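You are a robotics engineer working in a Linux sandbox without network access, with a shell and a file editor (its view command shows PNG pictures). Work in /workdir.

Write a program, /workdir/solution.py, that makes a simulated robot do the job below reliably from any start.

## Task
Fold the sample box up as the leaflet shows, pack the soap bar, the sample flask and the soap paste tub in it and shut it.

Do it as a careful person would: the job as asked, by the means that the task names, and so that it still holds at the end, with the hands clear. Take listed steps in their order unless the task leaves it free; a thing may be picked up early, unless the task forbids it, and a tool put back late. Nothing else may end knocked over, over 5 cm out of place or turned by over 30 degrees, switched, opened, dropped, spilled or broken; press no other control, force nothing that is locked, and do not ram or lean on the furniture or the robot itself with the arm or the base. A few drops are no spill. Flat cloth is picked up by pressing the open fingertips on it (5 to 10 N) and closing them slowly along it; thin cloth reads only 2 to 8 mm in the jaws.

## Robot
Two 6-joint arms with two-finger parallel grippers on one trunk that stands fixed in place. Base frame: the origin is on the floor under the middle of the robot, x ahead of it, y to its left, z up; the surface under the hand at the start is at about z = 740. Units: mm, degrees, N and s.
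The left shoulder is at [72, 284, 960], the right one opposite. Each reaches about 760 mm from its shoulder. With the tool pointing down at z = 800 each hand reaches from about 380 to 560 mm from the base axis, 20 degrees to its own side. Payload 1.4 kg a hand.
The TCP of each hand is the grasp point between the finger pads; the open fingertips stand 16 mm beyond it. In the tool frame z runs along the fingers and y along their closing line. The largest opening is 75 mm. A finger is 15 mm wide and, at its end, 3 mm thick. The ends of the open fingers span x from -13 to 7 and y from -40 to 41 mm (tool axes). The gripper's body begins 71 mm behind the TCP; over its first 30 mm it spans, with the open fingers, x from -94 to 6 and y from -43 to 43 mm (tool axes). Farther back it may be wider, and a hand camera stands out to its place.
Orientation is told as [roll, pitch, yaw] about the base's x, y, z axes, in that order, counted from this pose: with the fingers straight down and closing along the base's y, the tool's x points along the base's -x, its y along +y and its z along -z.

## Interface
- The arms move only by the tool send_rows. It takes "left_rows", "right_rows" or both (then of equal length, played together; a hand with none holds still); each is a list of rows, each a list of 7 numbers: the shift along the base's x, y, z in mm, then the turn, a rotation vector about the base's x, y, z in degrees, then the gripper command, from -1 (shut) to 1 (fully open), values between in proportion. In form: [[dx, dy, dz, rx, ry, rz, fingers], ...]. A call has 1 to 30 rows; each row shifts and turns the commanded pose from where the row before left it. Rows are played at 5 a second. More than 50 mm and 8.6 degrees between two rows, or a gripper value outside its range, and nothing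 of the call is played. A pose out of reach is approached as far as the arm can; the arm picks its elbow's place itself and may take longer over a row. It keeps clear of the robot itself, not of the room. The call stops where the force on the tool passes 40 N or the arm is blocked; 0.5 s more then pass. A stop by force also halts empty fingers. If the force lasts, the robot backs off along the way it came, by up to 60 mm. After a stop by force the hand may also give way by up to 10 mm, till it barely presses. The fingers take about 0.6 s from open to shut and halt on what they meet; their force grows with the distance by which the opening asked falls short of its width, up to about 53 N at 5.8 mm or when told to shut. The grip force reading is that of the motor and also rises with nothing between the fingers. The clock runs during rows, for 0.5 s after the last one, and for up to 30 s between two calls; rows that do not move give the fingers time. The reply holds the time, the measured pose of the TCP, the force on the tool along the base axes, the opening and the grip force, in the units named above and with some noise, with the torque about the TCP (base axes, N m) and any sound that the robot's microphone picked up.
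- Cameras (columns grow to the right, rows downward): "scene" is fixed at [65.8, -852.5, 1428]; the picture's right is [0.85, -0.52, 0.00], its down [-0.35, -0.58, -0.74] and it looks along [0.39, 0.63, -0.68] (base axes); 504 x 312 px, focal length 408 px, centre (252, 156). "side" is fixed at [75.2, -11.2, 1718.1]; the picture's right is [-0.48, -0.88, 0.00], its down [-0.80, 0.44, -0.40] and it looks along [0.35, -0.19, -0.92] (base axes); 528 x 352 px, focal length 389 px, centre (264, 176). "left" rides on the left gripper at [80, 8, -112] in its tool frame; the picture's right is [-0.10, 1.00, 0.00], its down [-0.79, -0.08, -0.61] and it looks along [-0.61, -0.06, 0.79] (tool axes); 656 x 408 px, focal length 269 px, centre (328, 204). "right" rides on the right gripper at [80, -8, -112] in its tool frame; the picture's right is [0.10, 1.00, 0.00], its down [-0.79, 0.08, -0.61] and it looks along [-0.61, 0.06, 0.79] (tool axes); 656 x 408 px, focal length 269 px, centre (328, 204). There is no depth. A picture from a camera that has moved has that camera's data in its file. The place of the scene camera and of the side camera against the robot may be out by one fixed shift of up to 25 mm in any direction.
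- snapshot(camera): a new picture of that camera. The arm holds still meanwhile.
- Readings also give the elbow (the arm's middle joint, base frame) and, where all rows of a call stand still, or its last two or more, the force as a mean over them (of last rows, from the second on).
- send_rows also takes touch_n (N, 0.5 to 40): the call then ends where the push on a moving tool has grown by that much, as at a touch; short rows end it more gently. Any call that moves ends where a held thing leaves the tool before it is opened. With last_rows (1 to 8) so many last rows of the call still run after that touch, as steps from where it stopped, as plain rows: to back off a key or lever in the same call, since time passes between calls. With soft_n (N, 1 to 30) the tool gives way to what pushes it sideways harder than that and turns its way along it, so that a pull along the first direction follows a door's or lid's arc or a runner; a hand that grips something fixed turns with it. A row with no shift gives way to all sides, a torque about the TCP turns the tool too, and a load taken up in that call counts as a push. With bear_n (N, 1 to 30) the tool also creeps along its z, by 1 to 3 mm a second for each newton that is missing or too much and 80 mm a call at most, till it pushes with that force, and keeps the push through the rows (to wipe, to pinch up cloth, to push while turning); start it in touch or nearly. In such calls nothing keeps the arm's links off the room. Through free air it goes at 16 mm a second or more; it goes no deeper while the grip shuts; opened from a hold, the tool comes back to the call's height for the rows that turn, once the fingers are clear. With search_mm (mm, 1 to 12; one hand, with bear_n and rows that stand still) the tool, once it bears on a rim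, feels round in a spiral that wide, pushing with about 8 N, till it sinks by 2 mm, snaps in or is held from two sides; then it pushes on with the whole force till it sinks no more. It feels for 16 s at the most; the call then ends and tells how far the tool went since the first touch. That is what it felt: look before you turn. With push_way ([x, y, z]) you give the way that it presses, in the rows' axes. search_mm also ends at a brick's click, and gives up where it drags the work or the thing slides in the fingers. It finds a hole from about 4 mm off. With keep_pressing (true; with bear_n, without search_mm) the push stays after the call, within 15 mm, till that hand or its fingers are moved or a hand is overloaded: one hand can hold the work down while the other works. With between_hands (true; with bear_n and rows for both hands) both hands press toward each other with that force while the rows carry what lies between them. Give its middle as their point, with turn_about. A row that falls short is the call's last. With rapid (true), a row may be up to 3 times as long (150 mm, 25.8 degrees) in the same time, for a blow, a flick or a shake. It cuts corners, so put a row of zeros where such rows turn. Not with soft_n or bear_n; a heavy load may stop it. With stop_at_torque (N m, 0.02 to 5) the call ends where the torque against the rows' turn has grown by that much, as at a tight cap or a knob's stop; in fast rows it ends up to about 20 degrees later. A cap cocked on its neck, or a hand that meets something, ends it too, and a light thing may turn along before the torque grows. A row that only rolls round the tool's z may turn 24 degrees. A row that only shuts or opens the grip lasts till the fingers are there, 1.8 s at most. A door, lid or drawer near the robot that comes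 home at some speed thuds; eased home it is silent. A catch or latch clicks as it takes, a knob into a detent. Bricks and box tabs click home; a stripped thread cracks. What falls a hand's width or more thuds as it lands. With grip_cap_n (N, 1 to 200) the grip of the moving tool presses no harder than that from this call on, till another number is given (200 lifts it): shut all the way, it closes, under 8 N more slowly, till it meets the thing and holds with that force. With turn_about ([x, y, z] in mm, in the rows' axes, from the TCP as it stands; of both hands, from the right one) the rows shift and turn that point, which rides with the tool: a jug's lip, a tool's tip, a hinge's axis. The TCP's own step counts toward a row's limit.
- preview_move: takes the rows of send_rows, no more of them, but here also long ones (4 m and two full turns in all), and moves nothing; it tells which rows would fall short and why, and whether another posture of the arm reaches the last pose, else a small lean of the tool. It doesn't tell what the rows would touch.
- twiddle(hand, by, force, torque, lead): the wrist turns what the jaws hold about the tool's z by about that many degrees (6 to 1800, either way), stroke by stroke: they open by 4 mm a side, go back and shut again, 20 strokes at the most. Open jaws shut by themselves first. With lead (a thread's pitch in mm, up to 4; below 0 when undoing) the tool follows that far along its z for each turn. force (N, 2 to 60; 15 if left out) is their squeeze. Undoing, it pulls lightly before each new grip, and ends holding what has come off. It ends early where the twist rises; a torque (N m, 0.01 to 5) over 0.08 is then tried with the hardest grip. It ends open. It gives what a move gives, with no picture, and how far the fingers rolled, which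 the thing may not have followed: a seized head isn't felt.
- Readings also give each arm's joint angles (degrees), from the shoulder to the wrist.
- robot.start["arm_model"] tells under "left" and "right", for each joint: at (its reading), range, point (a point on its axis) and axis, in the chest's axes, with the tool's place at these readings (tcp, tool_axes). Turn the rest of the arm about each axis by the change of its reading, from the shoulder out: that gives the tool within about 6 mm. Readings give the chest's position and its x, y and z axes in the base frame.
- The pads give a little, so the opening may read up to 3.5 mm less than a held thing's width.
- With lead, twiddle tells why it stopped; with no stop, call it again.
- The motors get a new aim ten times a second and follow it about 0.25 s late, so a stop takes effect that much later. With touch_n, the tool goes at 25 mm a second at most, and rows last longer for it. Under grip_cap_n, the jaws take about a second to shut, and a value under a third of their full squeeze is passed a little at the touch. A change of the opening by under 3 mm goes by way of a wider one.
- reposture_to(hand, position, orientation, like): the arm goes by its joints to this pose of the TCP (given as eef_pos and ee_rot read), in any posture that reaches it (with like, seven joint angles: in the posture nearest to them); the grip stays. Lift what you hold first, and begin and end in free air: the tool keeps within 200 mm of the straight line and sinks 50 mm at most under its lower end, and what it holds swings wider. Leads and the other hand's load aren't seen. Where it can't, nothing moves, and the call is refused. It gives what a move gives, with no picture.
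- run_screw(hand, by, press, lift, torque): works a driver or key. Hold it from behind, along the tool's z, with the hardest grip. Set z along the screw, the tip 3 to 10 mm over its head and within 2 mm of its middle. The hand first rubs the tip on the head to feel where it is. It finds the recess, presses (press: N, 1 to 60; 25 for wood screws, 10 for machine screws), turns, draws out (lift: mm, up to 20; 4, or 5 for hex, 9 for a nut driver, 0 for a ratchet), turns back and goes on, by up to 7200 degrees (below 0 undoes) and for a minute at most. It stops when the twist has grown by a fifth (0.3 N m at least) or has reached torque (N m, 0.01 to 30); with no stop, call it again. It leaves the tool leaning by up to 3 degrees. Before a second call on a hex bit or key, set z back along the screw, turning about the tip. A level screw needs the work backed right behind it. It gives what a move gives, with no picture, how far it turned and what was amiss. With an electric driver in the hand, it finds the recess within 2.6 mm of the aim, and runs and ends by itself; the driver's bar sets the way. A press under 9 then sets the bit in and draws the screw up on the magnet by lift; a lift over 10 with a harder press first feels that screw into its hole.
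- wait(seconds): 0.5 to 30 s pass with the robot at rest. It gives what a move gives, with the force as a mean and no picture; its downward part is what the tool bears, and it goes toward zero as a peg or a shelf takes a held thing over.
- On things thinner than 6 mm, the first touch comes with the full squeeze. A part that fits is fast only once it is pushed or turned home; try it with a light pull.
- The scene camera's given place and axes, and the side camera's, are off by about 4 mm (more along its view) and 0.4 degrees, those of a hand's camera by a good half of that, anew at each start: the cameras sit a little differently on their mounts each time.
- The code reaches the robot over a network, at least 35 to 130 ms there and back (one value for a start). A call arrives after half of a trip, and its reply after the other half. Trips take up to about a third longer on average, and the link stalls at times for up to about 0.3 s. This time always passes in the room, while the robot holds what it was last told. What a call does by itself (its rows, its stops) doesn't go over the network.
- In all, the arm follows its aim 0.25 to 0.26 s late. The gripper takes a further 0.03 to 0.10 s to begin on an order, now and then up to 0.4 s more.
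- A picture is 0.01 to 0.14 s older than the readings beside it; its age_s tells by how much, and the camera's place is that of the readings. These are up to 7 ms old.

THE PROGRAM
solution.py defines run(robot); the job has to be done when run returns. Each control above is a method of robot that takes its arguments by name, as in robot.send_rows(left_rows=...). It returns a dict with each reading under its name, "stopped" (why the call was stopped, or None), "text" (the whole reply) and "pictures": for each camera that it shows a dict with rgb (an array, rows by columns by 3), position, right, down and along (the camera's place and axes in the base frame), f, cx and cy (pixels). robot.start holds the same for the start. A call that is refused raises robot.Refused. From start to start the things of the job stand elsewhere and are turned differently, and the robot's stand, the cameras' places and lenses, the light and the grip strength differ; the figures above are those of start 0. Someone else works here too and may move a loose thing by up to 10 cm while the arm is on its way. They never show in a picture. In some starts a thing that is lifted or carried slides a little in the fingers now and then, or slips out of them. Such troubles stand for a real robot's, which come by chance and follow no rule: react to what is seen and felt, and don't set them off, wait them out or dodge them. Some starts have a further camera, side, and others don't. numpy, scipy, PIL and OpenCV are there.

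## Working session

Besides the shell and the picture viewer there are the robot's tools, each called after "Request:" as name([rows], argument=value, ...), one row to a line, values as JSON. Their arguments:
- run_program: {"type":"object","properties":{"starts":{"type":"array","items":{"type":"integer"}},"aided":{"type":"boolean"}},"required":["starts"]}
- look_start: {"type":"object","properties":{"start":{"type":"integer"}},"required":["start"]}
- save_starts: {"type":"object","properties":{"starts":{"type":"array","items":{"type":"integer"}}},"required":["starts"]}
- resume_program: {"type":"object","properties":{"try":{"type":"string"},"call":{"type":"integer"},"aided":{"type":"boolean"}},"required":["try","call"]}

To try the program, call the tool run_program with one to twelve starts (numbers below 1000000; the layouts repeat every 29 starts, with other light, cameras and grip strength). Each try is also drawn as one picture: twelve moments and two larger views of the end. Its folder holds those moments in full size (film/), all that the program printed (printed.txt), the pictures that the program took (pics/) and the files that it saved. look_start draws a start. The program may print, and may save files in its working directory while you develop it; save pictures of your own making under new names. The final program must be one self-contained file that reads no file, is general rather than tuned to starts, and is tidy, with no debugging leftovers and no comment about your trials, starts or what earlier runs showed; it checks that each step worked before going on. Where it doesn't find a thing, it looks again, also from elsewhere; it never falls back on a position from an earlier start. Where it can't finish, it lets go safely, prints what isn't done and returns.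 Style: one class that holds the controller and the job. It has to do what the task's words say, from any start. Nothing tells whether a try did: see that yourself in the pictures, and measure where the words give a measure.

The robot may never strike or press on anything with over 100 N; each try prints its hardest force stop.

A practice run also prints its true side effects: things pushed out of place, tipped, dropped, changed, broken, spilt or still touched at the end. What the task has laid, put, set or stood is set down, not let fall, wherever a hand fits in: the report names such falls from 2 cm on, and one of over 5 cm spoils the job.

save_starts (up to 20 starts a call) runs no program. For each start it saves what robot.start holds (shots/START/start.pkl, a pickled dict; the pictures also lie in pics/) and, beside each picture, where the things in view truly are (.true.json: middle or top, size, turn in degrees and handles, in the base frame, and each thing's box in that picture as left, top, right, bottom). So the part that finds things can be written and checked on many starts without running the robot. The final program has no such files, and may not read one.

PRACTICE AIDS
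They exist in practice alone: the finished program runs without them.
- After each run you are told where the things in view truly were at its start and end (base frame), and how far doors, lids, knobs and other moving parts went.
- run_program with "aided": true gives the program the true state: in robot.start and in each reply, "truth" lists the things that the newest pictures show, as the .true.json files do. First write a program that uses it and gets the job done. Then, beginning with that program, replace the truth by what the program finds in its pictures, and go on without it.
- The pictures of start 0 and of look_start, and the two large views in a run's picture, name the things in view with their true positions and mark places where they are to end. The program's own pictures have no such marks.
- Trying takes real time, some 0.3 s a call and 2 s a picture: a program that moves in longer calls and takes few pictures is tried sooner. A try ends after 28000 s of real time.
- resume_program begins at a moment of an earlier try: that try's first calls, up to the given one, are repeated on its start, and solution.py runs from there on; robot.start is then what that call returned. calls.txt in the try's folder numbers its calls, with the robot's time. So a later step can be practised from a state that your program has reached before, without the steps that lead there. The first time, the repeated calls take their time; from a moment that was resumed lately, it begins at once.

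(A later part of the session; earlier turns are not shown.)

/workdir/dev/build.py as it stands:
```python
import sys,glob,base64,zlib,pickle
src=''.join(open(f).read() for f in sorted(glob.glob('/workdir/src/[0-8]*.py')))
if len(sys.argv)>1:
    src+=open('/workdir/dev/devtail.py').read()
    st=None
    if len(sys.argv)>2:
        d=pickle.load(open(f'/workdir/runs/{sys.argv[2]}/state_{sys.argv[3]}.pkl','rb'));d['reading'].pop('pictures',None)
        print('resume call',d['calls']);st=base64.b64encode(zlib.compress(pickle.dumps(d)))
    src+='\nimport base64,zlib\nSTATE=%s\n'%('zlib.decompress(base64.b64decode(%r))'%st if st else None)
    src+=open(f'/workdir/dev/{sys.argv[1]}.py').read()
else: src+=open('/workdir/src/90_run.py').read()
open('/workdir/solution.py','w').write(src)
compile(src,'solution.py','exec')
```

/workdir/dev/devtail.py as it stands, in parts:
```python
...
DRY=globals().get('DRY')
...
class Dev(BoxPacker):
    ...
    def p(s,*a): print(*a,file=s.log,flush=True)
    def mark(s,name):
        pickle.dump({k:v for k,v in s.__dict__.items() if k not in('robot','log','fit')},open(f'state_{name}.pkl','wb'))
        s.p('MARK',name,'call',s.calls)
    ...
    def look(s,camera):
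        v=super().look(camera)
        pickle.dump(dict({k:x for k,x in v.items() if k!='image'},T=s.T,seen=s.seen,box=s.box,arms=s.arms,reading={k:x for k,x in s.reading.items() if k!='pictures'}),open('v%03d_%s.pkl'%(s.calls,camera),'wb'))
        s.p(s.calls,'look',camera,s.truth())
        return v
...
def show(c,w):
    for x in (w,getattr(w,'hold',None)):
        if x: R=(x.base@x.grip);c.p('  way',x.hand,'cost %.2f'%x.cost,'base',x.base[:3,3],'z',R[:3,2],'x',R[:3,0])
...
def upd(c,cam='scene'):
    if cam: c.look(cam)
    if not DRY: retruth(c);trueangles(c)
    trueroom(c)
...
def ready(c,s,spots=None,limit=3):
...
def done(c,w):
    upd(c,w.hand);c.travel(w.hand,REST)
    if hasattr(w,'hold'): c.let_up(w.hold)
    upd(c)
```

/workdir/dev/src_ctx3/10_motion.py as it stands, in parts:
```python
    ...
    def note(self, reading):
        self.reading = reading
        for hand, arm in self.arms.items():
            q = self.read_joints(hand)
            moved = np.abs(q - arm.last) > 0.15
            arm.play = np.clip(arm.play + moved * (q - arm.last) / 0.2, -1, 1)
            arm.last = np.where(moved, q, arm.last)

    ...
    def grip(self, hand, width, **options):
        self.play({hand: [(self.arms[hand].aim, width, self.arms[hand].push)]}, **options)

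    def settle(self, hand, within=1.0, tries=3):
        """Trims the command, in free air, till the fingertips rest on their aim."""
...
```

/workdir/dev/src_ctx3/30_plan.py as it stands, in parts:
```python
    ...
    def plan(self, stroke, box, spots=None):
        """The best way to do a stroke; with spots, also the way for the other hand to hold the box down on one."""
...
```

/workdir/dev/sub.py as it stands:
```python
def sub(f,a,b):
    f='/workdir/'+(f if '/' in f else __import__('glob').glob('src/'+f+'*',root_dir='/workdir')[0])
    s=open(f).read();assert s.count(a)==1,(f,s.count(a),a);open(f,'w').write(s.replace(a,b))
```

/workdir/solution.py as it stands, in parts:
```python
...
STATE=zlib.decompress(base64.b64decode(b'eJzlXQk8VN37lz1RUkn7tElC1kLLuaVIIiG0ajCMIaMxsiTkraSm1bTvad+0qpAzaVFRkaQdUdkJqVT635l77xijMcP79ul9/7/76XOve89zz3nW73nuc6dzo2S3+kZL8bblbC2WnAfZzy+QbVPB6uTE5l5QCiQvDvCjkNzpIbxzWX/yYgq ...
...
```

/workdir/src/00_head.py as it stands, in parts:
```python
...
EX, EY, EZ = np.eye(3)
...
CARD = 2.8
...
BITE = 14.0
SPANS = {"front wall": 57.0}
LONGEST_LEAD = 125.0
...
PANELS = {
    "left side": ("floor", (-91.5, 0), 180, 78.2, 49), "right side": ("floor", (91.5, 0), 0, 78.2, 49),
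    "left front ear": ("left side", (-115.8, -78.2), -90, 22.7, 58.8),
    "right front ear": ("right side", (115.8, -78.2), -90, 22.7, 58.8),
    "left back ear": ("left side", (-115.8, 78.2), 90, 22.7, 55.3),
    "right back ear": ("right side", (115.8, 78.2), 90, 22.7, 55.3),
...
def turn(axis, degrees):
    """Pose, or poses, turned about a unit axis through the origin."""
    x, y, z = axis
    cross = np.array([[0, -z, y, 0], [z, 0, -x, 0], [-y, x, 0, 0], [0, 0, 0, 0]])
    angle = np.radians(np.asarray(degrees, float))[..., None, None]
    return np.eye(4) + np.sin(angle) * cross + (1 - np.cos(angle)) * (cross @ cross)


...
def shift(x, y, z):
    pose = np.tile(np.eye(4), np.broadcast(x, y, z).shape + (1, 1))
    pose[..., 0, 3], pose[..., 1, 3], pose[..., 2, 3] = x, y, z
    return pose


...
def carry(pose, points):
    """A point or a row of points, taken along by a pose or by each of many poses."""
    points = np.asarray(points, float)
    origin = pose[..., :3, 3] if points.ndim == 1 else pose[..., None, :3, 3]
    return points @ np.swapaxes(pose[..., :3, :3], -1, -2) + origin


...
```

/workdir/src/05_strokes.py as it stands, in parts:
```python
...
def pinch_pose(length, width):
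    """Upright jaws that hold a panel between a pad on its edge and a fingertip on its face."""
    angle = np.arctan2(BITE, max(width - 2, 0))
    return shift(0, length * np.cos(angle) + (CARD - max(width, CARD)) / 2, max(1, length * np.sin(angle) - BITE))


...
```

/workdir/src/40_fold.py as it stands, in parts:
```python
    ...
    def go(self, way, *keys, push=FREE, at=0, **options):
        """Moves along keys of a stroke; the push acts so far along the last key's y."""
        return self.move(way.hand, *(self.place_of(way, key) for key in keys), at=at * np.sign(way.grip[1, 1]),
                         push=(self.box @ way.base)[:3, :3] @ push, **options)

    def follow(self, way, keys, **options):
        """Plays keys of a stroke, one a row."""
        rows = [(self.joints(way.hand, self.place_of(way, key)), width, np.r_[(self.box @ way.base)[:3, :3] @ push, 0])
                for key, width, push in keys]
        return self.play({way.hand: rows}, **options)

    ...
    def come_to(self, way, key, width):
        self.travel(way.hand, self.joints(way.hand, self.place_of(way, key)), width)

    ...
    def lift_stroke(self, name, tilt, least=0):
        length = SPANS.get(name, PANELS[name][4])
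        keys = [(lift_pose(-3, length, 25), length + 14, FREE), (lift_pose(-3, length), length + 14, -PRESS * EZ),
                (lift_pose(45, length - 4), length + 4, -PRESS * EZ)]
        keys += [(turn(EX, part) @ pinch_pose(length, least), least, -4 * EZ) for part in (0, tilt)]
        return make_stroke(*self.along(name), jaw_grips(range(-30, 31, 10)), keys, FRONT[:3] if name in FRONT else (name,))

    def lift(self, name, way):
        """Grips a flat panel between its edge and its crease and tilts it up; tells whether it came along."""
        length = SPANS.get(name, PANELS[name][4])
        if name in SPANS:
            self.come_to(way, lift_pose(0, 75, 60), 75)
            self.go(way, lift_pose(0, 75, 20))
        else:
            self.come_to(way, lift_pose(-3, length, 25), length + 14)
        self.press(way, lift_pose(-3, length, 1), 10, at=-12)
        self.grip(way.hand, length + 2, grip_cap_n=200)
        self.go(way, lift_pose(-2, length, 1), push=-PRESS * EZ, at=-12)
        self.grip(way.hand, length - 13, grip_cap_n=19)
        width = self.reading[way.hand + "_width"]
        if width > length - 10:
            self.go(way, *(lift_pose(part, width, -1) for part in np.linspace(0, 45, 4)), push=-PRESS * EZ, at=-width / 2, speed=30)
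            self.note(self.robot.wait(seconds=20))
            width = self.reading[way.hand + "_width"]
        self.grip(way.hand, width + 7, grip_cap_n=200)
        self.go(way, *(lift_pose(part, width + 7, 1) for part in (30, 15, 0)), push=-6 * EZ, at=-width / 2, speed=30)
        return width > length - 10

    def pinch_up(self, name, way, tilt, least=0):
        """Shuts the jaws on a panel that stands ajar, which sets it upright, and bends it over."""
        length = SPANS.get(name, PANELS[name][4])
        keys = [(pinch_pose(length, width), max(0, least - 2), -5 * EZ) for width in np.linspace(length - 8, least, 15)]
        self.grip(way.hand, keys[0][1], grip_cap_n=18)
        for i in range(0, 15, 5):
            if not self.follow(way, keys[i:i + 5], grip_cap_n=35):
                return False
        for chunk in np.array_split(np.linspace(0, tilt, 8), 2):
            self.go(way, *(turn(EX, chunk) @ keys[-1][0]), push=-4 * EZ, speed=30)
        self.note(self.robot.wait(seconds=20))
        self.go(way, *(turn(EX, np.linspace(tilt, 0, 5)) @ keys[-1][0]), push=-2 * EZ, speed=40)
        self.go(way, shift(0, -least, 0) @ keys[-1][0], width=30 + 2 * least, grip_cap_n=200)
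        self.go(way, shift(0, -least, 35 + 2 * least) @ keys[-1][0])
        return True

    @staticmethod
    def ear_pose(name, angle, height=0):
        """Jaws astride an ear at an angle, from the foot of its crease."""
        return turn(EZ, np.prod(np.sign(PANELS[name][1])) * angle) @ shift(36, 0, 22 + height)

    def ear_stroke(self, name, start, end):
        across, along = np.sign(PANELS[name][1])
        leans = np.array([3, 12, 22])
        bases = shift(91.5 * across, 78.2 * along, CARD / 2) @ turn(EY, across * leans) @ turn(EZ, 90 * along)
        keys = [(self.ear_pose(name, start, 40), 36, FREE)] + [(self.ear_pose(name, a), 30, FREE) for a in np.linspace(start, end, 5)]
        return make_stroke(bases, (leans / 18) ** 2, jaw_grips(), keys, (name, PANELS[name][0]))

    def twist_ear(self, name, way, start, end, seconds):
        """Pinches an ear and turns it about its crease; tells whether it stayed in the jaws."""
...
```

```bash
cd /workdir; dev/k
```

```text
243 652.3 L aim[-55 105 3] e[2.8 -1.2 -1.7] F[-1 -1 17] w0.0 g38 box(383 62 741 y28 t0)
247 661.4 R aim[-12 -100 15] e[1.7 3.7 -1.] F[1 -4 -1] w66.6 g1 fw=26
248 663.0 R aim[-12 -91 28] e[2.1 5.1 -1.3] F[-1 -8 1] w67.2 g3 Rfe=73 fw=42
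249 664.6 R aim[-12 -80 38] e[2.3 3.4 -2.4] F[0 -6 0] w67.1 g2 Lfe=78 Ls=76 Rfe=78 fw=56
250 666.3 R aim[-12 -67 45] e[1.7 12.6 -0.6] F[-8 -5 1] w66.8 g2 Lfe=87 Rfe=87 fw=82 iw=82
251 667.9 R aim[-12 -52 48] e[2.2 6.3 -1.1] F[-7 -6 1] w66.8 g2 Lfe=94 Rfe=96 box(383 62 742 y28 t0) fw=90 iw=78
252 670.3 R aim[-12 -56 66] e[0.4 7.7 -1.3] F[-1 -3 3] w66.8 g1 Lfe=93 Ls=77 Rfe=94 box(383 62 744 y28 t2) bw=2 fw=91 iw=77
253 672.7 R aim[-12 -70 57] e[-0.1 8.6 -1.9] F[-4 -3 1] w38.8 g0 Lfe=95 Rfe=95 box(383 63 742 y28 t0) fw=92
254 look right Lfe=94 Rfe=94 fw=91
MARK across call 254
255 674.7 R aim[-12 -68 52] e[0.9 6. 3.3] F[1 -5 0] w35.0 g1 Lfe=95 Rfe=95 box(383 63 741 y28 t0) fw=92 iw=80 wt=2
256 676.5 R aim[-12 -67 46] e[1.2 6.3 10.6] F[-7 -5 5] w34.4 g0 Ls=78 fw=91 iw=86 wt=3
257 678.3 R aim[-12 -66 38] e[1.2 6.4 15.1] F[2 -4 13] w34.5 g0 Ls=79 iw=90 wt=4
258 680.1 R aim[-12 -66 30] e[1.2 6.1 18.5] F[0 -4 16] w34.4 g0 Lfe=94 Ls=80 Rfe=94 iw=96 wt=5
260 681.9 R aim[-12 -78 21] e[1.4 10.1 20.7] F[3 0 20] w24.6 g18 Lfe=90 Ls=82 Rfe=90 fw=90 iw=114 wt=6
261 682.7 R aim[-12 -78 21] e[1.5 9.3 20.6] F[0 1 20] w23.1 g19 Ls=83 iw=116
262 683.7 R aim[-12 -78 21] e[0.9 7.4 20.1] F[-1 0 14] w21.4 g20 iw=118 wt=7
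263 684.5 R aim[-12 -78 21] e[1.2 6.2 20.5] F[6 2 16] w18.6 g56 Ls=84 iw=120 wt=9
MARK rolled call 264
265 stop in row 7 (right hand): the arm was blocked; the comman w0.0 g39 w15.6 g40 Ls=85 iw=124 wt=12
268 690.2 L aim[-54 103 3] e[0.7 0.7 -2.7] F[-2 2 18] w0.0 g39 Ls=86 box(383 63 742 y28 t0) fw=91 iw=129 wt=17
270 701.6 R aim[-12 -73 43] e[0.5 -0.6 0.4] F[3 0 1] w10.5 g56 Ls=88 iw=133 wt=19
271 702.9 R aim[-12 -73 43] e[0.5 -0.7 0.7] F[3 1 3] w16.7 g4 Lfe=89 Rfe=89 box(383 63 741 y28 t0) fw=88 iw=126 wt=10
272 703.9 R aim[-12 -73 43] e[0.4 -0.3 0.8] F[3 0 3] w22.2 g1 fw=85 iw=118 wt=11
273 704.9 R aim[-12 -73 43] e[0.6 -0.8 0.9] F[2 1 2] w30.0 g0 fw=82 iw=113 wt=10
MARK front call 274
```

```bash
cd /workdir
python3 - <<'EOF'
exec(open('dev/sub.py').read())
s=open('src/40_fold.py').read()
a=s.index('    def pinch_up');b=s.index('    @staticmethod\n    def ear_pose')
s=s[:a]+'''    def pinch_up(self, name, way, angle):
        """Shuts the jaws on a panel that stands ajar, which sets it upright, and bends it on to an angle."""
        length = PANELS[name][4]
        keys = [(pinch_pose(length, width), 0, -5 * EZ) for width in np.linspace(length - 8, 0, 15)]
        self.grip(way.hand, 0, grip_cap_n=18)
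        if not self.follow(way, keys, grip_cap_n=35):
            return False
        tilted = turn(EX, np.linspace(0, min(angle - 90, 45), 5)) @ keys[-1][0]
        self.go(way, *tilted, push=-7 * EZ, speed=30)
        pressed = [(shift(*carry(turn(EX, part - 90), (0, CARD / 2, length - BITE))) @ turn(EX, 45) @ shift(0, -6, 0), 12, -11 * EZ)
                   for part in np.arange(135, angle + 1, 3)]
        if pressed:
            self.go(way, push=-11 * EZ)
            for chunk in np.array_split(range(len(pressed)), 3):
                self.follow(way, [pressed[i] for i in chunk])
        self.note(self.robot.wait(seconds=20))
        if pressed:
            self.follow(way, [(key, width, -5 * EZ) for key, width, _ in pressed[::-1]] + [(tilted[-1], 0, -5 * EZ)] * 4)
        self.go(way, *tilted[::-1], push=-2 * EZ, speed=40)
        self.grip(way.hand, 30, grip_cap_n=200)
        self.go(way, shift(0, 0, 35) @ keys[-1][0])
        return True

'''+s[b:]
open('src/40_fold.py','w').write(s)
EOF
cat > dev/h1.py <<'EOF'
def run(robot):
    c=Dev(robot,STATE);upd(c)
    for n,a in (('left side',162),('right side',171)):
        w=ready(c,c.lift_stroke(n,45),None,9);ok=c.lift(n,w);c.p('=lift',ok);c.pinch_up(n,w,a);done(c,w)
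    c.mark('sides')
EOF
python3 dev/build.py h1 031_start18 cal; python3 dev/dry.py 18; grep -E "^=|way|!!" tmp/dry/log.txt
```

```text
resume call 34
dry ok 1s
  way left cost 0.30 base [-91.5   0.    1.4] z [-0.  -0.2 -1. ] x [ 0.   1.  -0.2]
=lift False
  way left cost 0.53 base [91.5 25.   1.4] z [ 0.  0. -1.] x [-0.  1.  0.]
=lift False
```

Request:
resume_program(try="031_start18", call=34, aided=true)

```text
start 18: the program ran to its end; ended at 286 s after 55 calls; force stops 0; side effects: none; picture: runs/061_start18/film.png
truly, at the start (base frame, mm): sample box middle [424.0, 93.0, 741.0], turned 34.0 degrees; soap bar middle [553.0, -139.0, 751.0], turned -49.0 degrees; sample box inside top [423.0, 94.0, 743.0], turned 34.0 degrees; sample flask middle [683.0, -185.0, 750.0], turned 19.0 degrees; soap paste tub middle [652.0, -53.0, 750.0], turned 60.0 degrees; sample box left back ear middle [269.0, 117.0, 741.0], turned to 0.0 degrees (shut 90.0, open 0.0); sample box back wall middle [365.0, 181.0, 741.0], turned to -0.0 degrees (shut 90.0, open 0.0); sample box left side middle [328.0, 29.0, 741.0], turned to 0.0 degrees (shut 90.0, open 0.0); sample box left lid wing middle [220.0, 209.0, 741.0], turned to 0.0 degrees (shut 90.0, open 0.0); sample box left front ear middle [388.0, -61.0, 741.0], turned to -0.0 degrees (shut 90.0, open 0.0); sample box lid middle [309.0, 265.0, 741.0], turned to 0.0 degrees (shut 90.0, open 0.0); sample box front wall middle [483.0, 5.0, 741.0], turned to -0.0 degrees (shut 90.0, open 0.0); sample box right back ear middle [462.0, 245.0, 741.0], turned to 0.0 degrees (shut 90.0, open 0.0); sample box right side middle [521.0, 157.0, 741.0], turned to 0.0 degrees (shut 90.0, open 0.0); sample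 box wall top middle [499.0, -19.0, 741.0], turned to -0.0 degrees (shut 90.0, open 0.0); sample box right lid wing middle [396.0, 327.0, 741.0], turned to 0.0 degrees (shut 90.0, open 0.0)
truly, at the end (base frame, mm): sample box middle [419.0, 93.0, 742.0], turned 34.0 degrees; soap bar middle [553.0, -139.0, 751.0], turned -49.0 degrees; sample box inside top [418.0, 94.0, 743.0], turned 34.0 degrees; sample flask middle [683.0, -185.0, 750.0], turned 19.0 degrees; soap paste tub middle [652.0, -53.0, 750.0], turned 60.0 degrees; sample box lid flap middle [250.0, 346.0, 741.0], turned to -0.0 degrees (shut 90.0, open 0.0); sample box lid middle [304.0, 265.0, 741.0], turned to 0.1 degrees (shut 90.0, open 0.0); sample box right lid wing middle [390.0, 327.0, 742.0], turned to 0.4 degrees (shut 90.0, open 0.0); sample box right back ear middle [439.0, 234.0, 766.0], turned to -1.4 degrees (shut 90.0, open 0.0); sample box left lid wing middle [214.0, 209.0, 742.0], turned to 0.6 degrees (shut 90.0, open 0.0); sample box back wall middle [360.0, 181.0, 742.0], turned to -0.1 degrees (shut 90.0, open 0.0); sample box left back ear middle [282.0, 128.0, 766.0], turned to -1.1 degrees (shut 90.0, open 0.0); box folding leaflet middle [584.0, 322.0, 873.0], turned -45.0 degrees; sample box left front ear middle [400.0, -49.0, 766.0], turned to -1.1 degrees (shut 90.0, open 0.0); sample box right side middle [497.0, 145.0, 766.0], turned to 83.9 degrees (shut 90.0, open 0.0); sample box left side middle [341.0, 41.0, 766.0], turned to 83.9 degrees (shut 90.0, open 0.0)
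truly, parts that move: sample box left back ear turns from 90 (shut) to 0 (open) degrees: 0 at the start, -11.7 to 0.1 on the way, -1.1 at the end; sample box back wall turns from 90 (shut) to 0 (open) degrees: -0 at the start, -0.6 to 0.4 on the way, -0.1 at the end; sample box left side turns from 90 (shut) to 0 (open) degrees: 0 at the start, 0 to 141.6 on the way, 83.9 at the end; sample box left lid wing turns from 90 (shut) to 0 (open) degrees: 0 at the start, 0 to 0.6 on the way, 0.6 at the end; sample box left front ear turns from 90 (shut) to 0 (open) degrees: -0 at the start, -11.4 to -0 on the way, -1.1 at the end; sample box lid turns from 90 (shut) to 0 (open) degrees: 0 at the start, -0.1 to 0.2 on the way, 0.1 at the end; sample box front wall turns from 90 (shut) to 0 (open) degrees: -0 at the start, -0 to 0.2 on the way, 0.1 at the end; sample box right back ear turns from 90 (shut) to 0 (open) degrees: 0 at the start, -9.6 to 0.2 on the way, -1.4 at the end
```

```bash
cd /workdir; dev/k
```

```text
43 110.6 L aim[-109 0 19] e[-0.4 3.9 -4.7] F[-3 3 23] w44.8 g17 Ls=47
45 132.2 L aim[-109 0 19] e[-1.8 3.2 -2.6] F[-2 -1 22] w50.1 g0 Ls=24 box(422 91 741 y34 t0)
46 135.5 L aim[-117 0 3] e[-5.4 3.9 0.2] F[1 -3 4] w51.7 g0 Ls=21
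=lift True
47 141.6 L aim[-117 0 3] e[-4.7 3.5 5.8] F[0 -1 8] w29.2 g16 Ls=31
48 145.3 L aim[-92 0 37] e[-1.6 4.1 -1.8] F[-1 4 2] w2.3 g32 Ls=88 Rs=1 box(425 94 742 y34 t1)
49 148.5 L aim[-66 0 27] e[1.5 1.5 -2.9] F[-3 2 7] w2.2 g32 Ls=134 box(426 93 741 y34 t0)
50 149.3 L aim[-66 0 27] e[2.4 2.1 -4.4] F[-3 5 11] w2.2 g32 Ls=135
51 150.8 L aim[-59 0 20] e[-4. 2.1 -5.7] F[-7 2 9] w12.8 g4 Lbe=-3 Lfe=-3 Ls=137
52 152.1 L aim[-56 0 15] e[-6.5 2.6 -1.7] F[-6 1 10] w12.8 g4 Lbe=-4 Lfe=-4 Ls=138
53 153.3 L aim[-54 0 10] e[-8.6 2.4 1.7] F[-6 4 13] w13.1 g5 Lbe=-6 Lfe=-6 Ls=139
55 177.8 L aim[-66 0 27] e[-2.9 2.3 -7.4] F[2 -2 1] w2.1 g34 Lbe=-3 Lfe=-3 Ls=136 box(427 94 741 y34 t0)
56 180.4 L aim[-92 0 37] e[-4.3 3.9 -5.8] F[3 -4 -1] w2.1 g34 Lbe=-1 Lfe=-1 Ls=90 box(421 90 744 y33 t1)
57 181.4 L aim[-92 0 37] e[-2.1 3.7 -6.2] F[1 -3 -1] w30.4 g0 Ls=85 box(423 92 742 y34 t0)
66 195.7 L aim[116 25 1] e[1.7 -4.4 -0.6] F[-4 4 7] w63.4 g0 Ls=84
67 196.7 L aim[116 25 1] e[2. -5. -2.3] F[1 -4 14] w63.4 g0 box(423 92 741 y34 t0)
69 199.1 L aim[116 25 2] e[0.3 -5.4 -5.1] F[2 -3 18] w52.6 g8 Rs=2
71 208.5 L aim[110 25 19] e[-3.7 -5.5 -8.9] F[2 0 22] w45.1 g16 Rs=48
73 230.1 L aim[110 25 19] e[-2.1 -5.1 -6.7] F[2 0 22] w50.5 g0 Rs=25
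74 233.1 L aim[118 25 2] e[4.8 -5.2 -0.1] F[-3 3 5] w51.8 g0 Rs=23
=lift True
75 239.2 L aim[118 25 2] e[3.7 -5.3 3.7] F[-1 0 9] w32.4 g15 Rs=31 box(426 94 741 y34 t0)
76 242.8 L aim[92 25 36] e[2.7 -4.2 -4.8] F[5 -5 3] w2.5 g38 Rs=89 box(424 95 741 y34 t0)
77 246.3 L aim[67 25 26] e[-3.2 -2.5 -6.8] F[1 0 7] w2.5 g37 Rs=134 box(419 91 741 y35 t0)
78 247.1 L aim[67 25 26] e[-3.8 -3.6 -7.7] F[0 -1 9] w2.5 g37 Rs=135
79 248.7 L aim[59 25 17] e[2.4 -3. -5.7] F[3 -1 9] w12.9 g4 Rbe=-2 Rfe=-2 Rs=136
80 250.1 L aim[55 25 11] e[5.3 -3.6 -0.2] F[3 -1 10] w13.0 g4 Rbe=-4 Rfe=-4 Rs=138
81 251.5 L aim[53 25 4] e[7.2 -3.6 5.5] F[3 0 14] w13.0 g5 Rbe=-6 Rfe=-6 Rs=139
83 276.6 L aim[67 25 26] e[-4.2 2. -8.1] F[-1 0 1] w2.3 g34 Rbe=-1 Rfe=-1 Rs=134 box(410 89 741 y34 t0)
84 279.4 L aim[91 25 36] e[-0.6 -0.6 -2.6] F[-5 6 0] w2.3 g34 Rs=88 box(421 93 746 y34 t2)
85 280.4 L aim[91 25 36] e[-2.5 0.1 -1.1] F[-4 6 1] w30.5 g0 Rs=84 box(419 93 742 y34 t0)
88 285.5 L aim[42 268 309] e[-1.8 -0.8 2.2] F[3 -2 2] w30.5 g0
MARK sides call 89
```

```bash
cd /workdir; cat > dev/h5.py <<'EOF'
def run(robot):
    c=Dev(robot,STATE);upd(c)
    up=pinch_pose(49,0);tilted=turn(EX,np.linspace(0,45,5))@up
    for n in ('left side','right side'):
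        w=ready(c,c.lift_stroke(n,45),None,9)
        c.come_to(w,shift(0,0,35)@up,30);c.go(w,up);c.settle(w.hand,2);c.grip(w.hand,0,grip_cap_n=35)
        if n=='left side':
            c.go(w,*tilted,push=-7*EZ,speed=30);c.go(w,push=-12*EZ)
            pr=[(shift(*carry(turn(EX,a-90),(0,CARD/2,35)))@turn(EX,45)@shift(0,-6,0),12,-f*EZ) for a,f in zip(np.linspace(135,156,10),np.linspace(12,28,10))]
            for i in range(0,10,2): c.follow(w,pr[i:i+2])
            for i in range(2): c.note(c.robot.wait(seconds=10));c.look(w.hand)
            c.follow(w,[(k,wd,-5*EZ) for k,wd,_ in pr[::-1]]+[(tilted[-1],0,-5*EZ)]*4)
            c.go(w,*tilted[::-1],push=-3*EZ,speed=40)
        else:
            c.go(w,*tilted,push=-7*EZ,speed=30)
            for i in range(4): c.note(c.robot.wait(seconds=30))
            c.go(w,*tilted[::-1],push=-3*EZ,speed=40);c.grip(w.hand,30,grip_cap_n=200);c.look(w.hand);c.p('=long')
            c.grip(w.hand,0,grip_cap_n=35)
            for i in range(4):
                c.go(w,*(turn(EX,np.linspace(0,-40,5))@up),push=-7*EZ,speed=50);c.go(w,*(turn(EX,np.linspace(-40,45,9))@up),push=-7*EZ,speed=50)
            c.note(c.robot.wait(seconds=20))
            c.go(w,*tilted[::-1],push=-3*EZ,speed=40)
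        c.grip(w.hand,30,grip_cap_n=200);c.go(w,shift(0,0,35)@up);done(c,w)
    c.mark('sides')
EOF
python3 dev/build.py h5 061_start18 sides; python3 dev/dry.py 18; grep -E "^=|way|!!" tmp/dry/log.txt
```

```text
resume call 89
                     push=(self.box @ way.base)[:3, :3] @ push, **options)
                     ^^^^^^^^^^^^^^^^^^^^^^^^^^^^^^^^^^^^^^^^^^^^^^^^^^^^^
  File "/workdir/solution.py", line 529, in move
    return self.play({hand: self.track(hand, poses or [self.aim(hand)], width, speed, push, at)}, **options)
           ~~~~~~~~~^^^^^^^^^^^^^^^^^^^^^^^^^^^^^^^^^^^^^^^^^^^^^^^^^^^^^^^^^^^^^^^^^^^^^^^^^^^^^^^^^^^^^^^^
  File "/workdir/solution.py", line 1101, in play
    assert m>-5
           ^^^^
AssertionError

  way left cost 0.29 base [-91.5   0.    1.4] z [-0.  -0.2 -1. ] x [ 0.   1.  -0.2]
  way left cost 0.50 base [91.5  0.   1.4] z [ 0.  0. -1.] x [-0.  1.  0.]
=long
!! leeway left -51 [ 11.2 118.8 -46.4 139.3  62.1 -52.4]
```

```bash
cd /workdir; sed -i "s/if n=='left side':/if n=='right side':/" dev/h5.py; sed -i 's/-40/-30/g' dev/h5.py; python3 dev/build.py h5 061_start18 sides; python3 dev/dry.py 18; grep -E "^=|way|!!" tmp/dry/log.txt
```

```text
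resume call 89
dry ok 1s
  way left cost 0.29 base [-91.5   0.    1.4] z [-0.  -0.2 -1. ] x [ 0.   1.  -0.2]
=long
  way left cost 0.50 base [91.5  0.   1.4] z [ 0.  0. -1.] x [-0.  1.  0.]
```

Request:
resume_program(try="061_start18", call=89, aided=true)

```text
start 18: the program ran to its end; ended at 530 s after 51 calls; force stops 0; side effects: none; picture: runs/062_start18/film.png
truly, at the start (base frame, mm): sample box middle [424.0, 93.0, 741.0], turned 34.0 degrees; soap bar middle [553.0, -139.0, 751.0], turned -49.0 degrees; sample box inside top [423.0, 94.0, 743.0], turned 34.0 degrees; sample flask middle [683.0, -185.0, 750.0], turned 19.0 degrees; soap paste tub middle [652.0, -53.0, 750.0], turned 60.0 degrees; sample box left back ear middle [269.0, 117.0, 741.0], turned to 0.0 degrees (shut 90.0, open 0.0); sample box back wall middle [365.0, 181.0, 741.0], turned to -0.0 degrees (shut 90.0, open 0.0); sample box left side middle [328.0, 29.0, 741.0], turned to 0.0 degrees (shut 90.0, open 0.0); sample box left lid wing middle [220.0, 209.0, 741.0], turned to 0.0 degrees (shut 90.0, open 0.0); sample box left front ear middle [388.0, -61.0, 741.0], turned to -0.0 degrees (shut 90.0, open 0.0); sample box lid middle [309.0, 265.0, 741.0], turned to 0.0 degrees (shut 90.0, open 0.0); sample box front wall middle [483.0, 5.0, 741.0], turned to -0.0 degrees (shut 90.0, open 0.0); sample box right back ear middle [462.0, 245.0, 741.0], turned to 0.0 degrees (shut 90.0, open 0.0); sample box right side middle [521.0, 157.0, 741.0], turned to 0.0 degrees (shut 90.0, open 0.0); sample box wall top middle [499.0, -19.0, 741.0], turned to -0.0 degrees (shut 90.0, open 0.0); sample box right lid wing middle [396.0, 327.0, 741.0], turned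 to 0.0 degrees (shut 90.0, open 0.0)
truly, at the end (base frame, mm): sample box middle [411.0, 99.0, 742.0], turned 34.0 degrees; soap bar middle [553.0, -139.0, 751.0], turned -49.0 degrees; sample box inside top [410.0, 100.0, 743.0], turned 34.0 degrees; sample flask middle [683.0, -185.0, 750.0], turned 19.0 degrees; soap paste tub middle [652.0, -53.0, 750.0], turned 60.0 degrees; sample box lid flap middle [242.0, 351.0, 741.0], turned to 0.0 degrees (shut 90.0, open 0.0); sample box lid middle [296.0, 271.0, 741.0], turned to 0.1 degrees (shut 90.0, open 0.0); sample box right lid wing middle [382.0, 332.0, 742.0], turned to 0.3 degrees (shut 90.0, open 0.0); sample box right back ear middle [439.0, 242.0, 766.0], turned to -23.4 degrees (shut 90.0, open 0.0); sample box left lid wing middle [206.0, 214.0, 742.0], turned to 0.5 degrees (shut 90.0, open 0.0); sample box back wall middle [352.0, 187.0, 742.0], turned to -0.1 degrees (shut 90.0, open 0.0); sample box left back ear middle [274.0, 134.0, 766.0], turned to -1.2 degrees (shut 90.0, open 0.0); box folding leaflet middle [584.0, 322.0, 873.0], turned -45.0 degrees; sample box left front ear middle [392.0, -43.0, 766.0], turned to -1.2 degrees (shut 90.0, open 0.0); sample box right side middle [488.0, 150.0, 766.0], turned to 87.6 degrees (shut 90.0, open 0.0); sample box left side middle [333.0, 46.0, 766.0], turned to 84.0 degrees (shut 90.0, open 0.0)
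truly, parts that move: sample box left back ear turns from 90 (shut) to 0 (open) degrees: 0 at the start, -11.7 to 0.1 on the way, -1.2 at the end; sample box back wall turns from 90 (shut) to 0 (open) degrees: -0 at the start, -1.1 to 0.8 on the way, -0.1 at the end; sample box left side turns from 90 (shut) to 0 (open) degrees: 0 at the start, 0 to 141.6 on the way, 84 at the end; sample box left lid wing turns from 90 (shut) to 0 (open) degrees: 0 at the start, 0 to 0.6 on the way, 0.5 at the end; sample box left front ear turns from 90 (shut) to 0 (open) degrees: -0 at the start, -11.4 to -0 on the way, -1.2 at the end; sample box lid turns from 90 (shut) to 0 (open) degrees: 0 at the start, -0.1 to 0.2 on the way, 0.1 at the end; sample box front wall turns from 90 (shut) to 0 (open) degrees: -0 at the start, -0 to 0.8 on the way, -0 at the end; sample box right back ear turns from 90 (shut) to 0 (open) degrees: 0 at the start, -52 to 0.2 on the way, -23.4 at the end
```

```bash
cd /workdir; dev/k
```

```text
94 293.2 L aim[-92 0 37] e[0.5 -2.2 -0.1] F[-1 3 1] w2.1 g56 Ls=89 box(421 93 742 y33 t0)
95 296.6 L aim[-66 0 27] e[4. -3.4 -0.9] F[-3 3 7] w2.0 g35 Ls=134 box(423 94 741 y34 t0)
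100 421.6 L aim[-92 0 37] e[-2.5 0.2 0.7] F[1 -2 3] w2.0 g34 Ls=91 box(416 93 743 y33 t1)
101 422.6 L aim[-92 0 37] e[-0.5 2.9 -1.6] F[2 -3 -1] w30.3 g0 Ls=85 box(416 93 742 y33 t0)
=long
103 425.1 L aim[-92 0 37] e[0.2 2.4 -1.6] F[2 -4 1] w2.2 g34 Ls=89 Rs=83 box(419 96 741 y34 t0)
104 426.9 L aim[-109 0 33] e[-2.1 1.8 -2.7] F[0 4 6] w2.2 g35 Ls=60 box(418 95 742 y34 t0)
105 430.2 L aim[-66 0 27] e[3. 2.6 -2.5] F[-2 3 8] w2.3 g35 Ls=134 box(419 98 741 y34 t0)
106 433.4 L aim[-109 0 33] e[-4. 7.2 -3.6] F[-1 4 7] w2.3 g35 Ls=60 box(413 96 741 y33 t0)
107 436.7 L aim[-66 0 27] e[2.3 4.5 -2.5] F[-3 4 7] w2.3 g34 Ls=135 box(417 100 741 y35 t0)
108 439.9 L aim[-109 0 33] e[-4.2 8.8 -3.5] F[0 4 8] w2.3 g35 Ls=60 box(412 99 742 y34 t0)
109 443.1 L aim[-66 0 27] e[1.8 6.9 -2.4] F[-2 4 7] w2.3 g34 Ls=135 box(415 101 741 y35 t0)
110 446.4 L aim[-109 0 33] e[-4.1 8.5 -2.9] F[-1 5 9] w2.3 g35 Ls=60 box(412 99 742 y34 t0)
111 449.6 L aim[-66 0 27] e[2.1 5.6 -2.] F[-3 4 7] w2.3 g35 Ls=135 box(416 100 741 y35 t0)
113 472.9 L aim[-92 0 37] e[-2.7 7.8 -0.6] F[2 -2 1] w2.0 g34 Ls=91 box(413 98 742 y34 t0)
114 473.9 L aim[-92 0 37] e[-1.3 3.8 -1.9] F[2 -4 0] w30.1 g0 Ls=85
122 486.5 L aim[91 0 36] e[2.2 -4.4 -0.2] F[-1 4 1] w2.1 g56 Ls=84 Rs=90 box(415 99 742 y34 t0)
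123 489.7 L aim[67 0 26] e[-4.2 0.2 -4.7] F[0 1 8] w2.1 g35 Rs=135 box(409 100 741 y34 t0)
125 492.3 L aim[62 0 22] e[-2.3 -0.8 -9.2] F[1 1 11] w12.9 g4 Rbe=-4 Rfe=-4 Rs=139
126 493.3 L aim[61 0 20] e[-1. -1.4 -9.8] F[2 1 16] w13.3 g6 Rbe=-7 Rfe=-7 Rs=140
127 494.3 L aim[59 0 18] e[0. -1.6 -9.7] F[3 -1 18] w13.2 g7 Rbe=-11 Rfe=-11 Rs=142
128 495.3 L aim[57 0 15] e[1.4 -2. -10.9] F[3 1 22] w13.7 g8 Rbe=-15 Rfe=-15 Rs=144
129 496.3 L aim[56 0 13] e[1.8 -1.7 -10.2] F[2 1 25] w14.0 g9 Rbe=-19 Rfe=-19 Rs=145
131 look left Rbe=-52 Rfe=-52 Rs=153 box(409 99 741 y34 t0)
133 look left Rbe=-30 Rfe=-30 Rs=146 box(408 99 741 y34 t0)
134 521.2 L aim[67 0 26] e[-4.3 4.9 -10.7] F[0 -1 -1] w2.3 g35 Rbe=-23 Rfe=-23 Rs=133 box(396 95 741 y33 t0)
135 523.8 L aim[91 0 36] e[2. -0. -7.] F[-3 6 0] w2.3 g35 Rs=89 box(415 99 747 y34 t2)
136 524.8 L aim[91 0 36] e[-2.3 2.1 -5.] F[-4 6 1] w30.3 g0 Rs=88 box(411 99 742 y34 t0)
MARK sides call 140
```

```bash
cd /workdir
python3 - <<'EOF'
exec(open('dev/sub.py').read())
s=open('src/40_fold.py').read()
a=s.index('    def pinch_up');b=s.index('    @staticmethod\n    def ear_pose')
s=s[:a]+'''    def pinch_up(self, name, way, angle):
        """Shuts the jaws on a panel that stands ajar, which sets it upright, and bends it on to an angle."""
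        length = SPANS.get(name, PANELS[name][4])
        keys = [(pinch_pose(length, width), 0, -5 * EZ) for width in np.linspace(length - 8, 0, 15)]
        self.grip(way.hand, 0, grip_cap_n=18)
        if not self.follow(way, keys, grip_cap_n=35):
            return False
        tilted = turn(EX, np.linspace(0, angle - 90, 5)) @ keys[-1][0]
        self.go(way, *tilted, push=-6 * EZ, speed=30)
        self.note(self.robot.wait(seconds=15))
        self.go(way, *tilted[::-1], push=-4 * EZ, speed=40)
        self.grip(way.hand, 30, grip_cap_n=200)
        self.go(way, shift(0, 0, 35) @ keys[-1][0])
        return True

'''+s[b:]
open('src/40_fold.py','w').write(s)
sub('00','SPANS = {"front wall": 57.0}','SPANS = {"front wall": 52.0, "wall top": 52.6}')
sub('40','        if name in SPANS:','        if name == "front wall":')
sub('40','shift(36, 0, 22 + height)','shift(37, 0, 31 + height)')
sub('40','leans = np.array([3, 12, 22])','leans = np.array([3])')
EOF
cat > dev/h2.py <<'EOF'
def run(robot):
    c=Dev(robot,STATE);upd(c)
    for n in ('left front ear','right front ear','right back ear','left back ear'):
        start=0
        for i in range(3):
            for end in (150,125,105,85,65,50):
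                w=c.plan(c.ear_stroke(n,start,end),c.box)
                if w: break
            if not w or end<150 and i: end=150;w=ready(c,c.ear_stroke(n,start,end),None,4)
            show(c,w);c.p('=',n,start,end)
            c.twist_ear(n,w,start,end,10);done(c,w)
            if DRY: c.angles[n]=.58*end
            start=c.angles[n]
            if end==150: break
    c.mark('ears')
    n='wall top';w=ready(c,c.lift_stroke(n,30),None,2);c.lift(n,w);c.pinch_up(n,w,122);done(c,w);c.mark('hooked')
EOF
python3 dev/build.py h2 061_start18 sides; python3 dev/dry.py 18; grep -E "^=|way|!!" tmp/dry/log.txt
```

```text
resume call 89
dry ok 3s
  way right cost 0.12 base [-91.5 -78.2   1.4] z [ 0.1  0.  -1. ] x [-0.  1. -0.]
= left front ear 0 150
  way left cost 1.74 base [ 91.5 -78.2   1.4] z [-0.  -0.3 -0.9] x [-0.   0.9 -0.3]
= right front ear 0 65
=to 2 [-315.  -35.  -12.]
=moved [0. 0. 0. 0. 0. 0.]
  way left cost 1.19 base [ 91.5 -78.2   1.4] z [-0.1  0.  -1. ] x [-0. -1.  0.]
  way left cost 1.19 base [ 91.5 -78.2   1.4] z [-0.1  0.  -1. ] x [-0. -1.  0.]
= right front ear 37.699999999999996 150
  way left cost 0.14 base [91.5 78.2  1.4] z [-0.1  0.2 -1. ] x [0.  1.  0.2]
= right back ear 0 150
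  way left cost 2.46 base [-91.5  78.2   1.4] z [ 0.1  0.  -1. ] x [0. 1. 0.]
= left back ear 0 105
  way left cost 0.03 base [-91.5  78.2   1.4] z [ 0.1  0.  -1. ] x [-0. -1. -0.]
= left back ear 60.9 150
  way right cost 1.40 base [ -12.  -130.6    1.5] z [ 0.2 -0.  -1. ] x [-1.  -0.  -0.2]
```

Request:
resume_program(try="061_start18", call=89, aided=true)

```text
start 18: the program ran to its end; ended at 620 s after 130 calls; force stops 0; side effects: none; picture: runs/063_start18/film.png
truly, at the start (base frame, mm): sample box middle [424.0, 93.0, 741.0], turned 34.0 degrees; soap bar middle [553.0, -139.0, 751.0], turned -49.0 degrees; sample box inside top [423.0, 94.0, 743.0], turned 34.0 degrees; sample flask middle [683.0, -185.0, 750.0], turned 19.0 degrees; soap paste tub middle [652.0, -53.0, 750.0], turned 60.0 degrees; sample box left back ear middle [269.0, 117.0, 741.0], turned to 0.0 degrees (shut 90.0, open 0.0); sample box back wall middle [365.0, 181.0, 741.0], turned to -0.0 degrees (shut 90.0, open 0.0); sample box left side middle [328.0, 29.0, 741.0], turned to 0.0 degrees (shut 90.0, open 0.0); sample box left lid wing middle [220.0, 209.0, 741.0], turned to 0.0 degrees (shut 90.0, open 0.0); sample box left front ear middle [388.0, -61.0, 741.0], turned to -0.0 degrees (shut 90.0, open 0.0); sample box lid middle [309.0, 265.0, 741.0], turned to 0.0 degrees (shut 90.0, open 0.0); sample box front wall middle [483.0, 5.0, 741.0], turned to -0.0 degrees (shut 90.0, open 0.0); sample box right back ear middle [462.0, 245.0, 741.0], turned to 0.0 degrees (shut 90.0, open 0.0); sample box right side middle [521.0, 157.0, 741.0], turned to 0.0 degrees (shut 90.0, open 0.0); sample box wall top middle [499.0, -19.0, 741.0], turned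 to -0.0 degrees (shut 90.0, open 0.0); sample box right lid wing middle [396.0, 327.0, 741.0], turned to 0.0 degrees (shut 90.0, open 0.0)
truly, at the end (base frame, mm): sample box middle [383.0, 123.0, 741.0], turned 32.0 degrees; soap bar middle [553.0, -139.0, 751.0], turned -49.0 degrees; sample box inside top [382.0, 124.0, 743.0], turned 32.0 degrees; sample flask middle [683.0, -185.0, 750.0], turned 19.0 degrees; soap paste tub middle [652.0, -53.0, 750.0], turned 60.0 degrees; sample box lid middle [272.0, 297.0, 741.0], turned to -0.0 degrees (shut 90.0, open 0.0); sample box right lid wing middle [360.0, 357.0, 742.0], turned to 0.4 degrees (shut 90.0, open 0.0); sample box right back ear middle [397.0, 225.0, 769.0], turned to 88.2 degrees (shut 90.0, open 0.0); sample box lid flap middle [220.0, 379.0, 742.0], turned to 0.0 degrees (shut 90.0, open 0.0); sample box back wall middle [326.0, 212.0, 741.0], turned to 0.0 degrees (shut 90.0, open 0.0); sample box left back ear middle [285.0, 153.0, 768.0], turned to 88.8 degrees (shut 90.0, open 0.0); sample box left lid wing middle [181.0, 243.0, 742.0], turned to 0.5 degrees (shut 90.0, open 0.0); box folding leaflet middle [584.0, 322.0, 873.0], turned -45.0 degrees; sample box right side middle [462.0, 173.0, 766.0], turned to 84.0 degrees (shut 90.0, open 0.0); sample box left side middle [304.0, 72.0, 766.0], turned to 84.7 degrees (shut 90.0, open 0.0); sample box right front ear middle [480.0, 91.0, 769.0], turned to 88.4 degrees (shut 90.0, open 0.0)
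truly, parts that move: sample box left back ear turns from 90 (shut) to 0 (open) degrees: 0 at the start, -1.1 to 149.6 on the way, 88.8 at the end; sample box back wall turns from 90 (shut) to 0 (open) degrees: -0 at the start, -2 to 0.7 on the way, 0 at the end; sample box left side turns from 90 (shut) to 0 (open) degrees: 0 at the start, 0 to 87.7 on the way, 84.7 at the end; sample box left lid wing turns from 90 (shut) to 0 (open) degrees: 0 at the start, 0 to 0.6 on the way, 0.5 at the end; sample box left front ear turns from 90 (shut) to 0 (open) degrees: -0 at the start, -1.1 to 150.1 on the way, 88.9 at the end; sample box lid turns from 90 (shut) to 0 (open) degrees: 0 at the start, -0.1 to 0.1 on the way, -0 at the end; sample box front wall turns from 90 (shut) to 0 (open) degrees: -0 at the start, -0.2 to 2.3 on the way, 0.4 at the end; sample box right back ear turns from 90 (shut) to 0 (open) degrees: 0 at the start, -1.4 to 149 on the way, 88.2 at the end
```

```bash
cd /workdir; dev/k | sed -E 's/ aim\[[^]]*\]//; s/ F\[[^]]*\]//'
```

```text
= left front ear 0 150
95 295.7 R e[0. -0.3 -1.] w2.5 g24 Ls=88
96 296.8 R e[-0.2 -0.4 -1.8] w2.5 g25 box(419 93 741 y34 t0)
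97 299.6 R e[0.2 -0.7 -2.9] w2.5 g24 Lfe=44 box(419 93 742 y34 t0)
98 302.6 R e[1.1 0.2 -2.8] w2.5 g24 Lfe=97 Ls=87
99 305.6 R e[1.5 1.5 -3.1] w2.5 g24 Lfe=149 box(419 93 741 y34 t0)
101 319.5 R e[0.7 0. -3.] w2.5 g25 Lfe=90 box(419 92 742 y34 t0)
102 320.6 R e[0.5 -0.4 -2.] w2.5 g24 Lfe=89
103 321.6 R e[0.6 -0.4 -1.9] w30.5 g0 Ls=85
= right front ear 0 65
113 340.1 L e[1.2 -1.6 8.4] w1.5 g23 Rfe=0 Rs=87 box(417 91 742 y34 t0)
114 341.1 L e[0.4 -1.6 6.7] w1.5 g23 box(417 92 742 y34 t0)
115 342.9 L e[-1.2 -1.8 4.7] w1.5 g23 Rfe=19 box(416 92 742 y34 t0)
116 344.7 L e[-1.4 -3. 4.6] w1.5 g23 Rfe=41 Rs=88
117 346.6 L e[-1.9 -5.9 3.6] w2.2 g24 Rfe=64 Rs=91
119 359.0 L e[-4.9 -1.7 2.6] w2.2 g24 Rfe=43 box(415 88 745 y35 t2) bw=-2 fw=2
120 360.1 L e[-4.1 -4.3 4.3] w2.2 g24 Rfe=41 box(417 88 744 y35 t2)
121 361.5 L e[-3.6 -3.9 4.2] w30.2 g0 Rfe=36 Rs=84 box(417 88 742 y35 t0)
=to 8 [-290. 0. -12.]
128 376.3 R e[-0.7 3. -0.7] w2.2 g28 Ls=84 box(416 87 741 y35 t0)
129 378.1 R e[-2.3 1. 0.8] w2.2 g29 Ls=83 box(379 115 744 y33 t1)
=moved [0.1 -4.1 0. 0. 0. 0.2]
= right front ear 36.4 150
138 395.1 L e[1. -1.5 -0.4] w2.5 g24 Rfe=37 Rs=87 box(380 115 742 y33 t0)
140 398.5 L e[0. 0.5 -2.4] w2.5 g24 Rfe=71
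141 401.1 L e[-0.6 1.1 -1.8] w2.5 g24 Rfe=109 Rs=86 box(380 118 742 y33 t0)
142 403.8 L e[0.1 1.7 -1.5] w2.5 g24 Rfe=149 box(380 118 743 y33 t1)
144 417.6 L e[-0.9 1.4 -2.8] w2.5 g24 Rfe=91 Rs=88 box(381 118 742 y32 t0)
145 418.6 L e[-0.8 0.9 -1.7] w2.5 g23 Rfe=90
146 419.6 L e[-0.6 0.7 -1.5] w30.8 g0 Rfe=89 Rs=84
= right back ear 0 150
153 432.8 L e[-1.5 -1. -0.9] w2.8 g24 Rs=86 box(380 117 741 y32 t0)
155 436.7 L e[-0.5 -1.4 -1.1] w2.8 g24 Rbe=44 Rs=87 box(381 115 742 y33 t0)
156 439.8 L e[-1.2 0.2 -1.1] w2.8 g24 Rbe=96 box(381 115 741 y33 t0)
157 442.9 L e[-2.1 0.9 -1.2] w2.8 g24 Rbe=149 box(381 115 742 y33 t0)
159 456.7 L e[-1.6 0.4 -1.] w2.8 g23 Rbe=90 box(381 116 741 y33 t0)
160 457.7 L e[-1.8 1.4 0.3] w2.8 g23 Rbe=89 box(381 116 742 y33 t0)
161 458.7 L e[-1.5 1.3 0.8] w29.8 g0 Rbe=88 Rs=84
= left back ear 0 65
169 471.7 L e[3.1 -1.5 -0.1] w2.4 g24 Lbe=0 Ls=87 box(385 118 742 y33 t0)
171 474.3 L e[1.5 -1.9 -0.3] w2.4 g24 Lbe=18
172 476.1 L e[1.3 -0.3 -1.] w2.4 g24 Lbe=40 box(385 118 742 y33 t1)
173 477.9 L e[1.3 0.1 -0.6] w2.4 g24 Lbe=63 box(385 118 742 y33 t0)
175 490.4 L e[2.1 -2. -0.6] w2.4 g24 Lbe=39 Ls=86 box(384 117 742 y33 t0)
176 491.4 L e[2.2 -1.4 -0.] w2.4 g24 Lbe=38 box(384 117 741 y33 t0)
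177 492.4 L e[2.3 -1.5 0.2] w30.2 g0 Lbe=36 Ls=85
= left back ear 35.9 150
185 506.9 L e[0. -2.1 -0.] w2.2 g24 Lbe=37 Ls=86 box(385 117 742 y33 t0)
186 508.0 L e[0.9 -1.3 -0.9] w2.2 g24 box(385 117 741 y33 t0)
187 510.3 L e[-0.2 0.6 -0.9] w2.2 g24 Lbe=69 box(386 117 741 y33 t0)
188 512.9 L e[0.7 0.9 -1.1] w2.2 g24 Lbe=109 box(386 117 741 y32 t0)
189 515.5 L e[0.6 1.4 -0.8] w2.2 g24 Lbe=149
191 529.3 L e[0.7 0.4 -0.9] w2.2 g24 Lbe=90
192 530.5 L e[-0.1 -0. -0.1] w2.2 g24 Lbe=89 box(386 117 742 y33 t0)
193 531.6 L e[-0.6 -0.2 -0.1] w30.4 g0 Ls=85
MARK ears call 197
201 544.9 R e[-2.5 0.7 -0.7] w66.2 g0
203 547.1 R e[-3. -0.5 -2.1] w55.5 g3 box(387 115 742 y33 t0)
206 557.8 R e[-3.4 -1.5 -5.5] w42.5 g12 box(387 116 742 y33 t0) iw=48 wt=3
208 579.2 R e[-3.4 -2.4 -4.3] w47.8 g0 box(387 116 741 y33 t0) iw=26
209 582.4 R e[-3.1 -8.5 0.3] w49.3 g0 box(387 116 742 y33 t0) iw=24
210 588.0 R e[-3.6 -7.3 6.9] w26.4 g14 box(387 115 741 y33 t0) iw=34
211 592.2 R e[-3.1 -3.9 -4.9] w2.6 g34 Rfe=88 box(387 120 742 y32 t1) fw=2 iw=78 wt=10
212 594.6 R e[-1.7 -0.8 -6.5] w2.6 g35 box(384 125 741 y32 t0) iw=112
214 612.2 R e[-1.8 -2.1 -7.] w2.6 g35 box(384 122 742 y33 t1) iw=87 wt=3
215 613.7 R e[-1.7 -1.3 -7.4] w30.0 g1 box(384 122 741 y33 t0) iw=71
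216 614.9 R e[4.1 -1.2 1.7] w30.2 g0 box(383 123 741 y32 t0) iw=67
MARK hooked call 219
```

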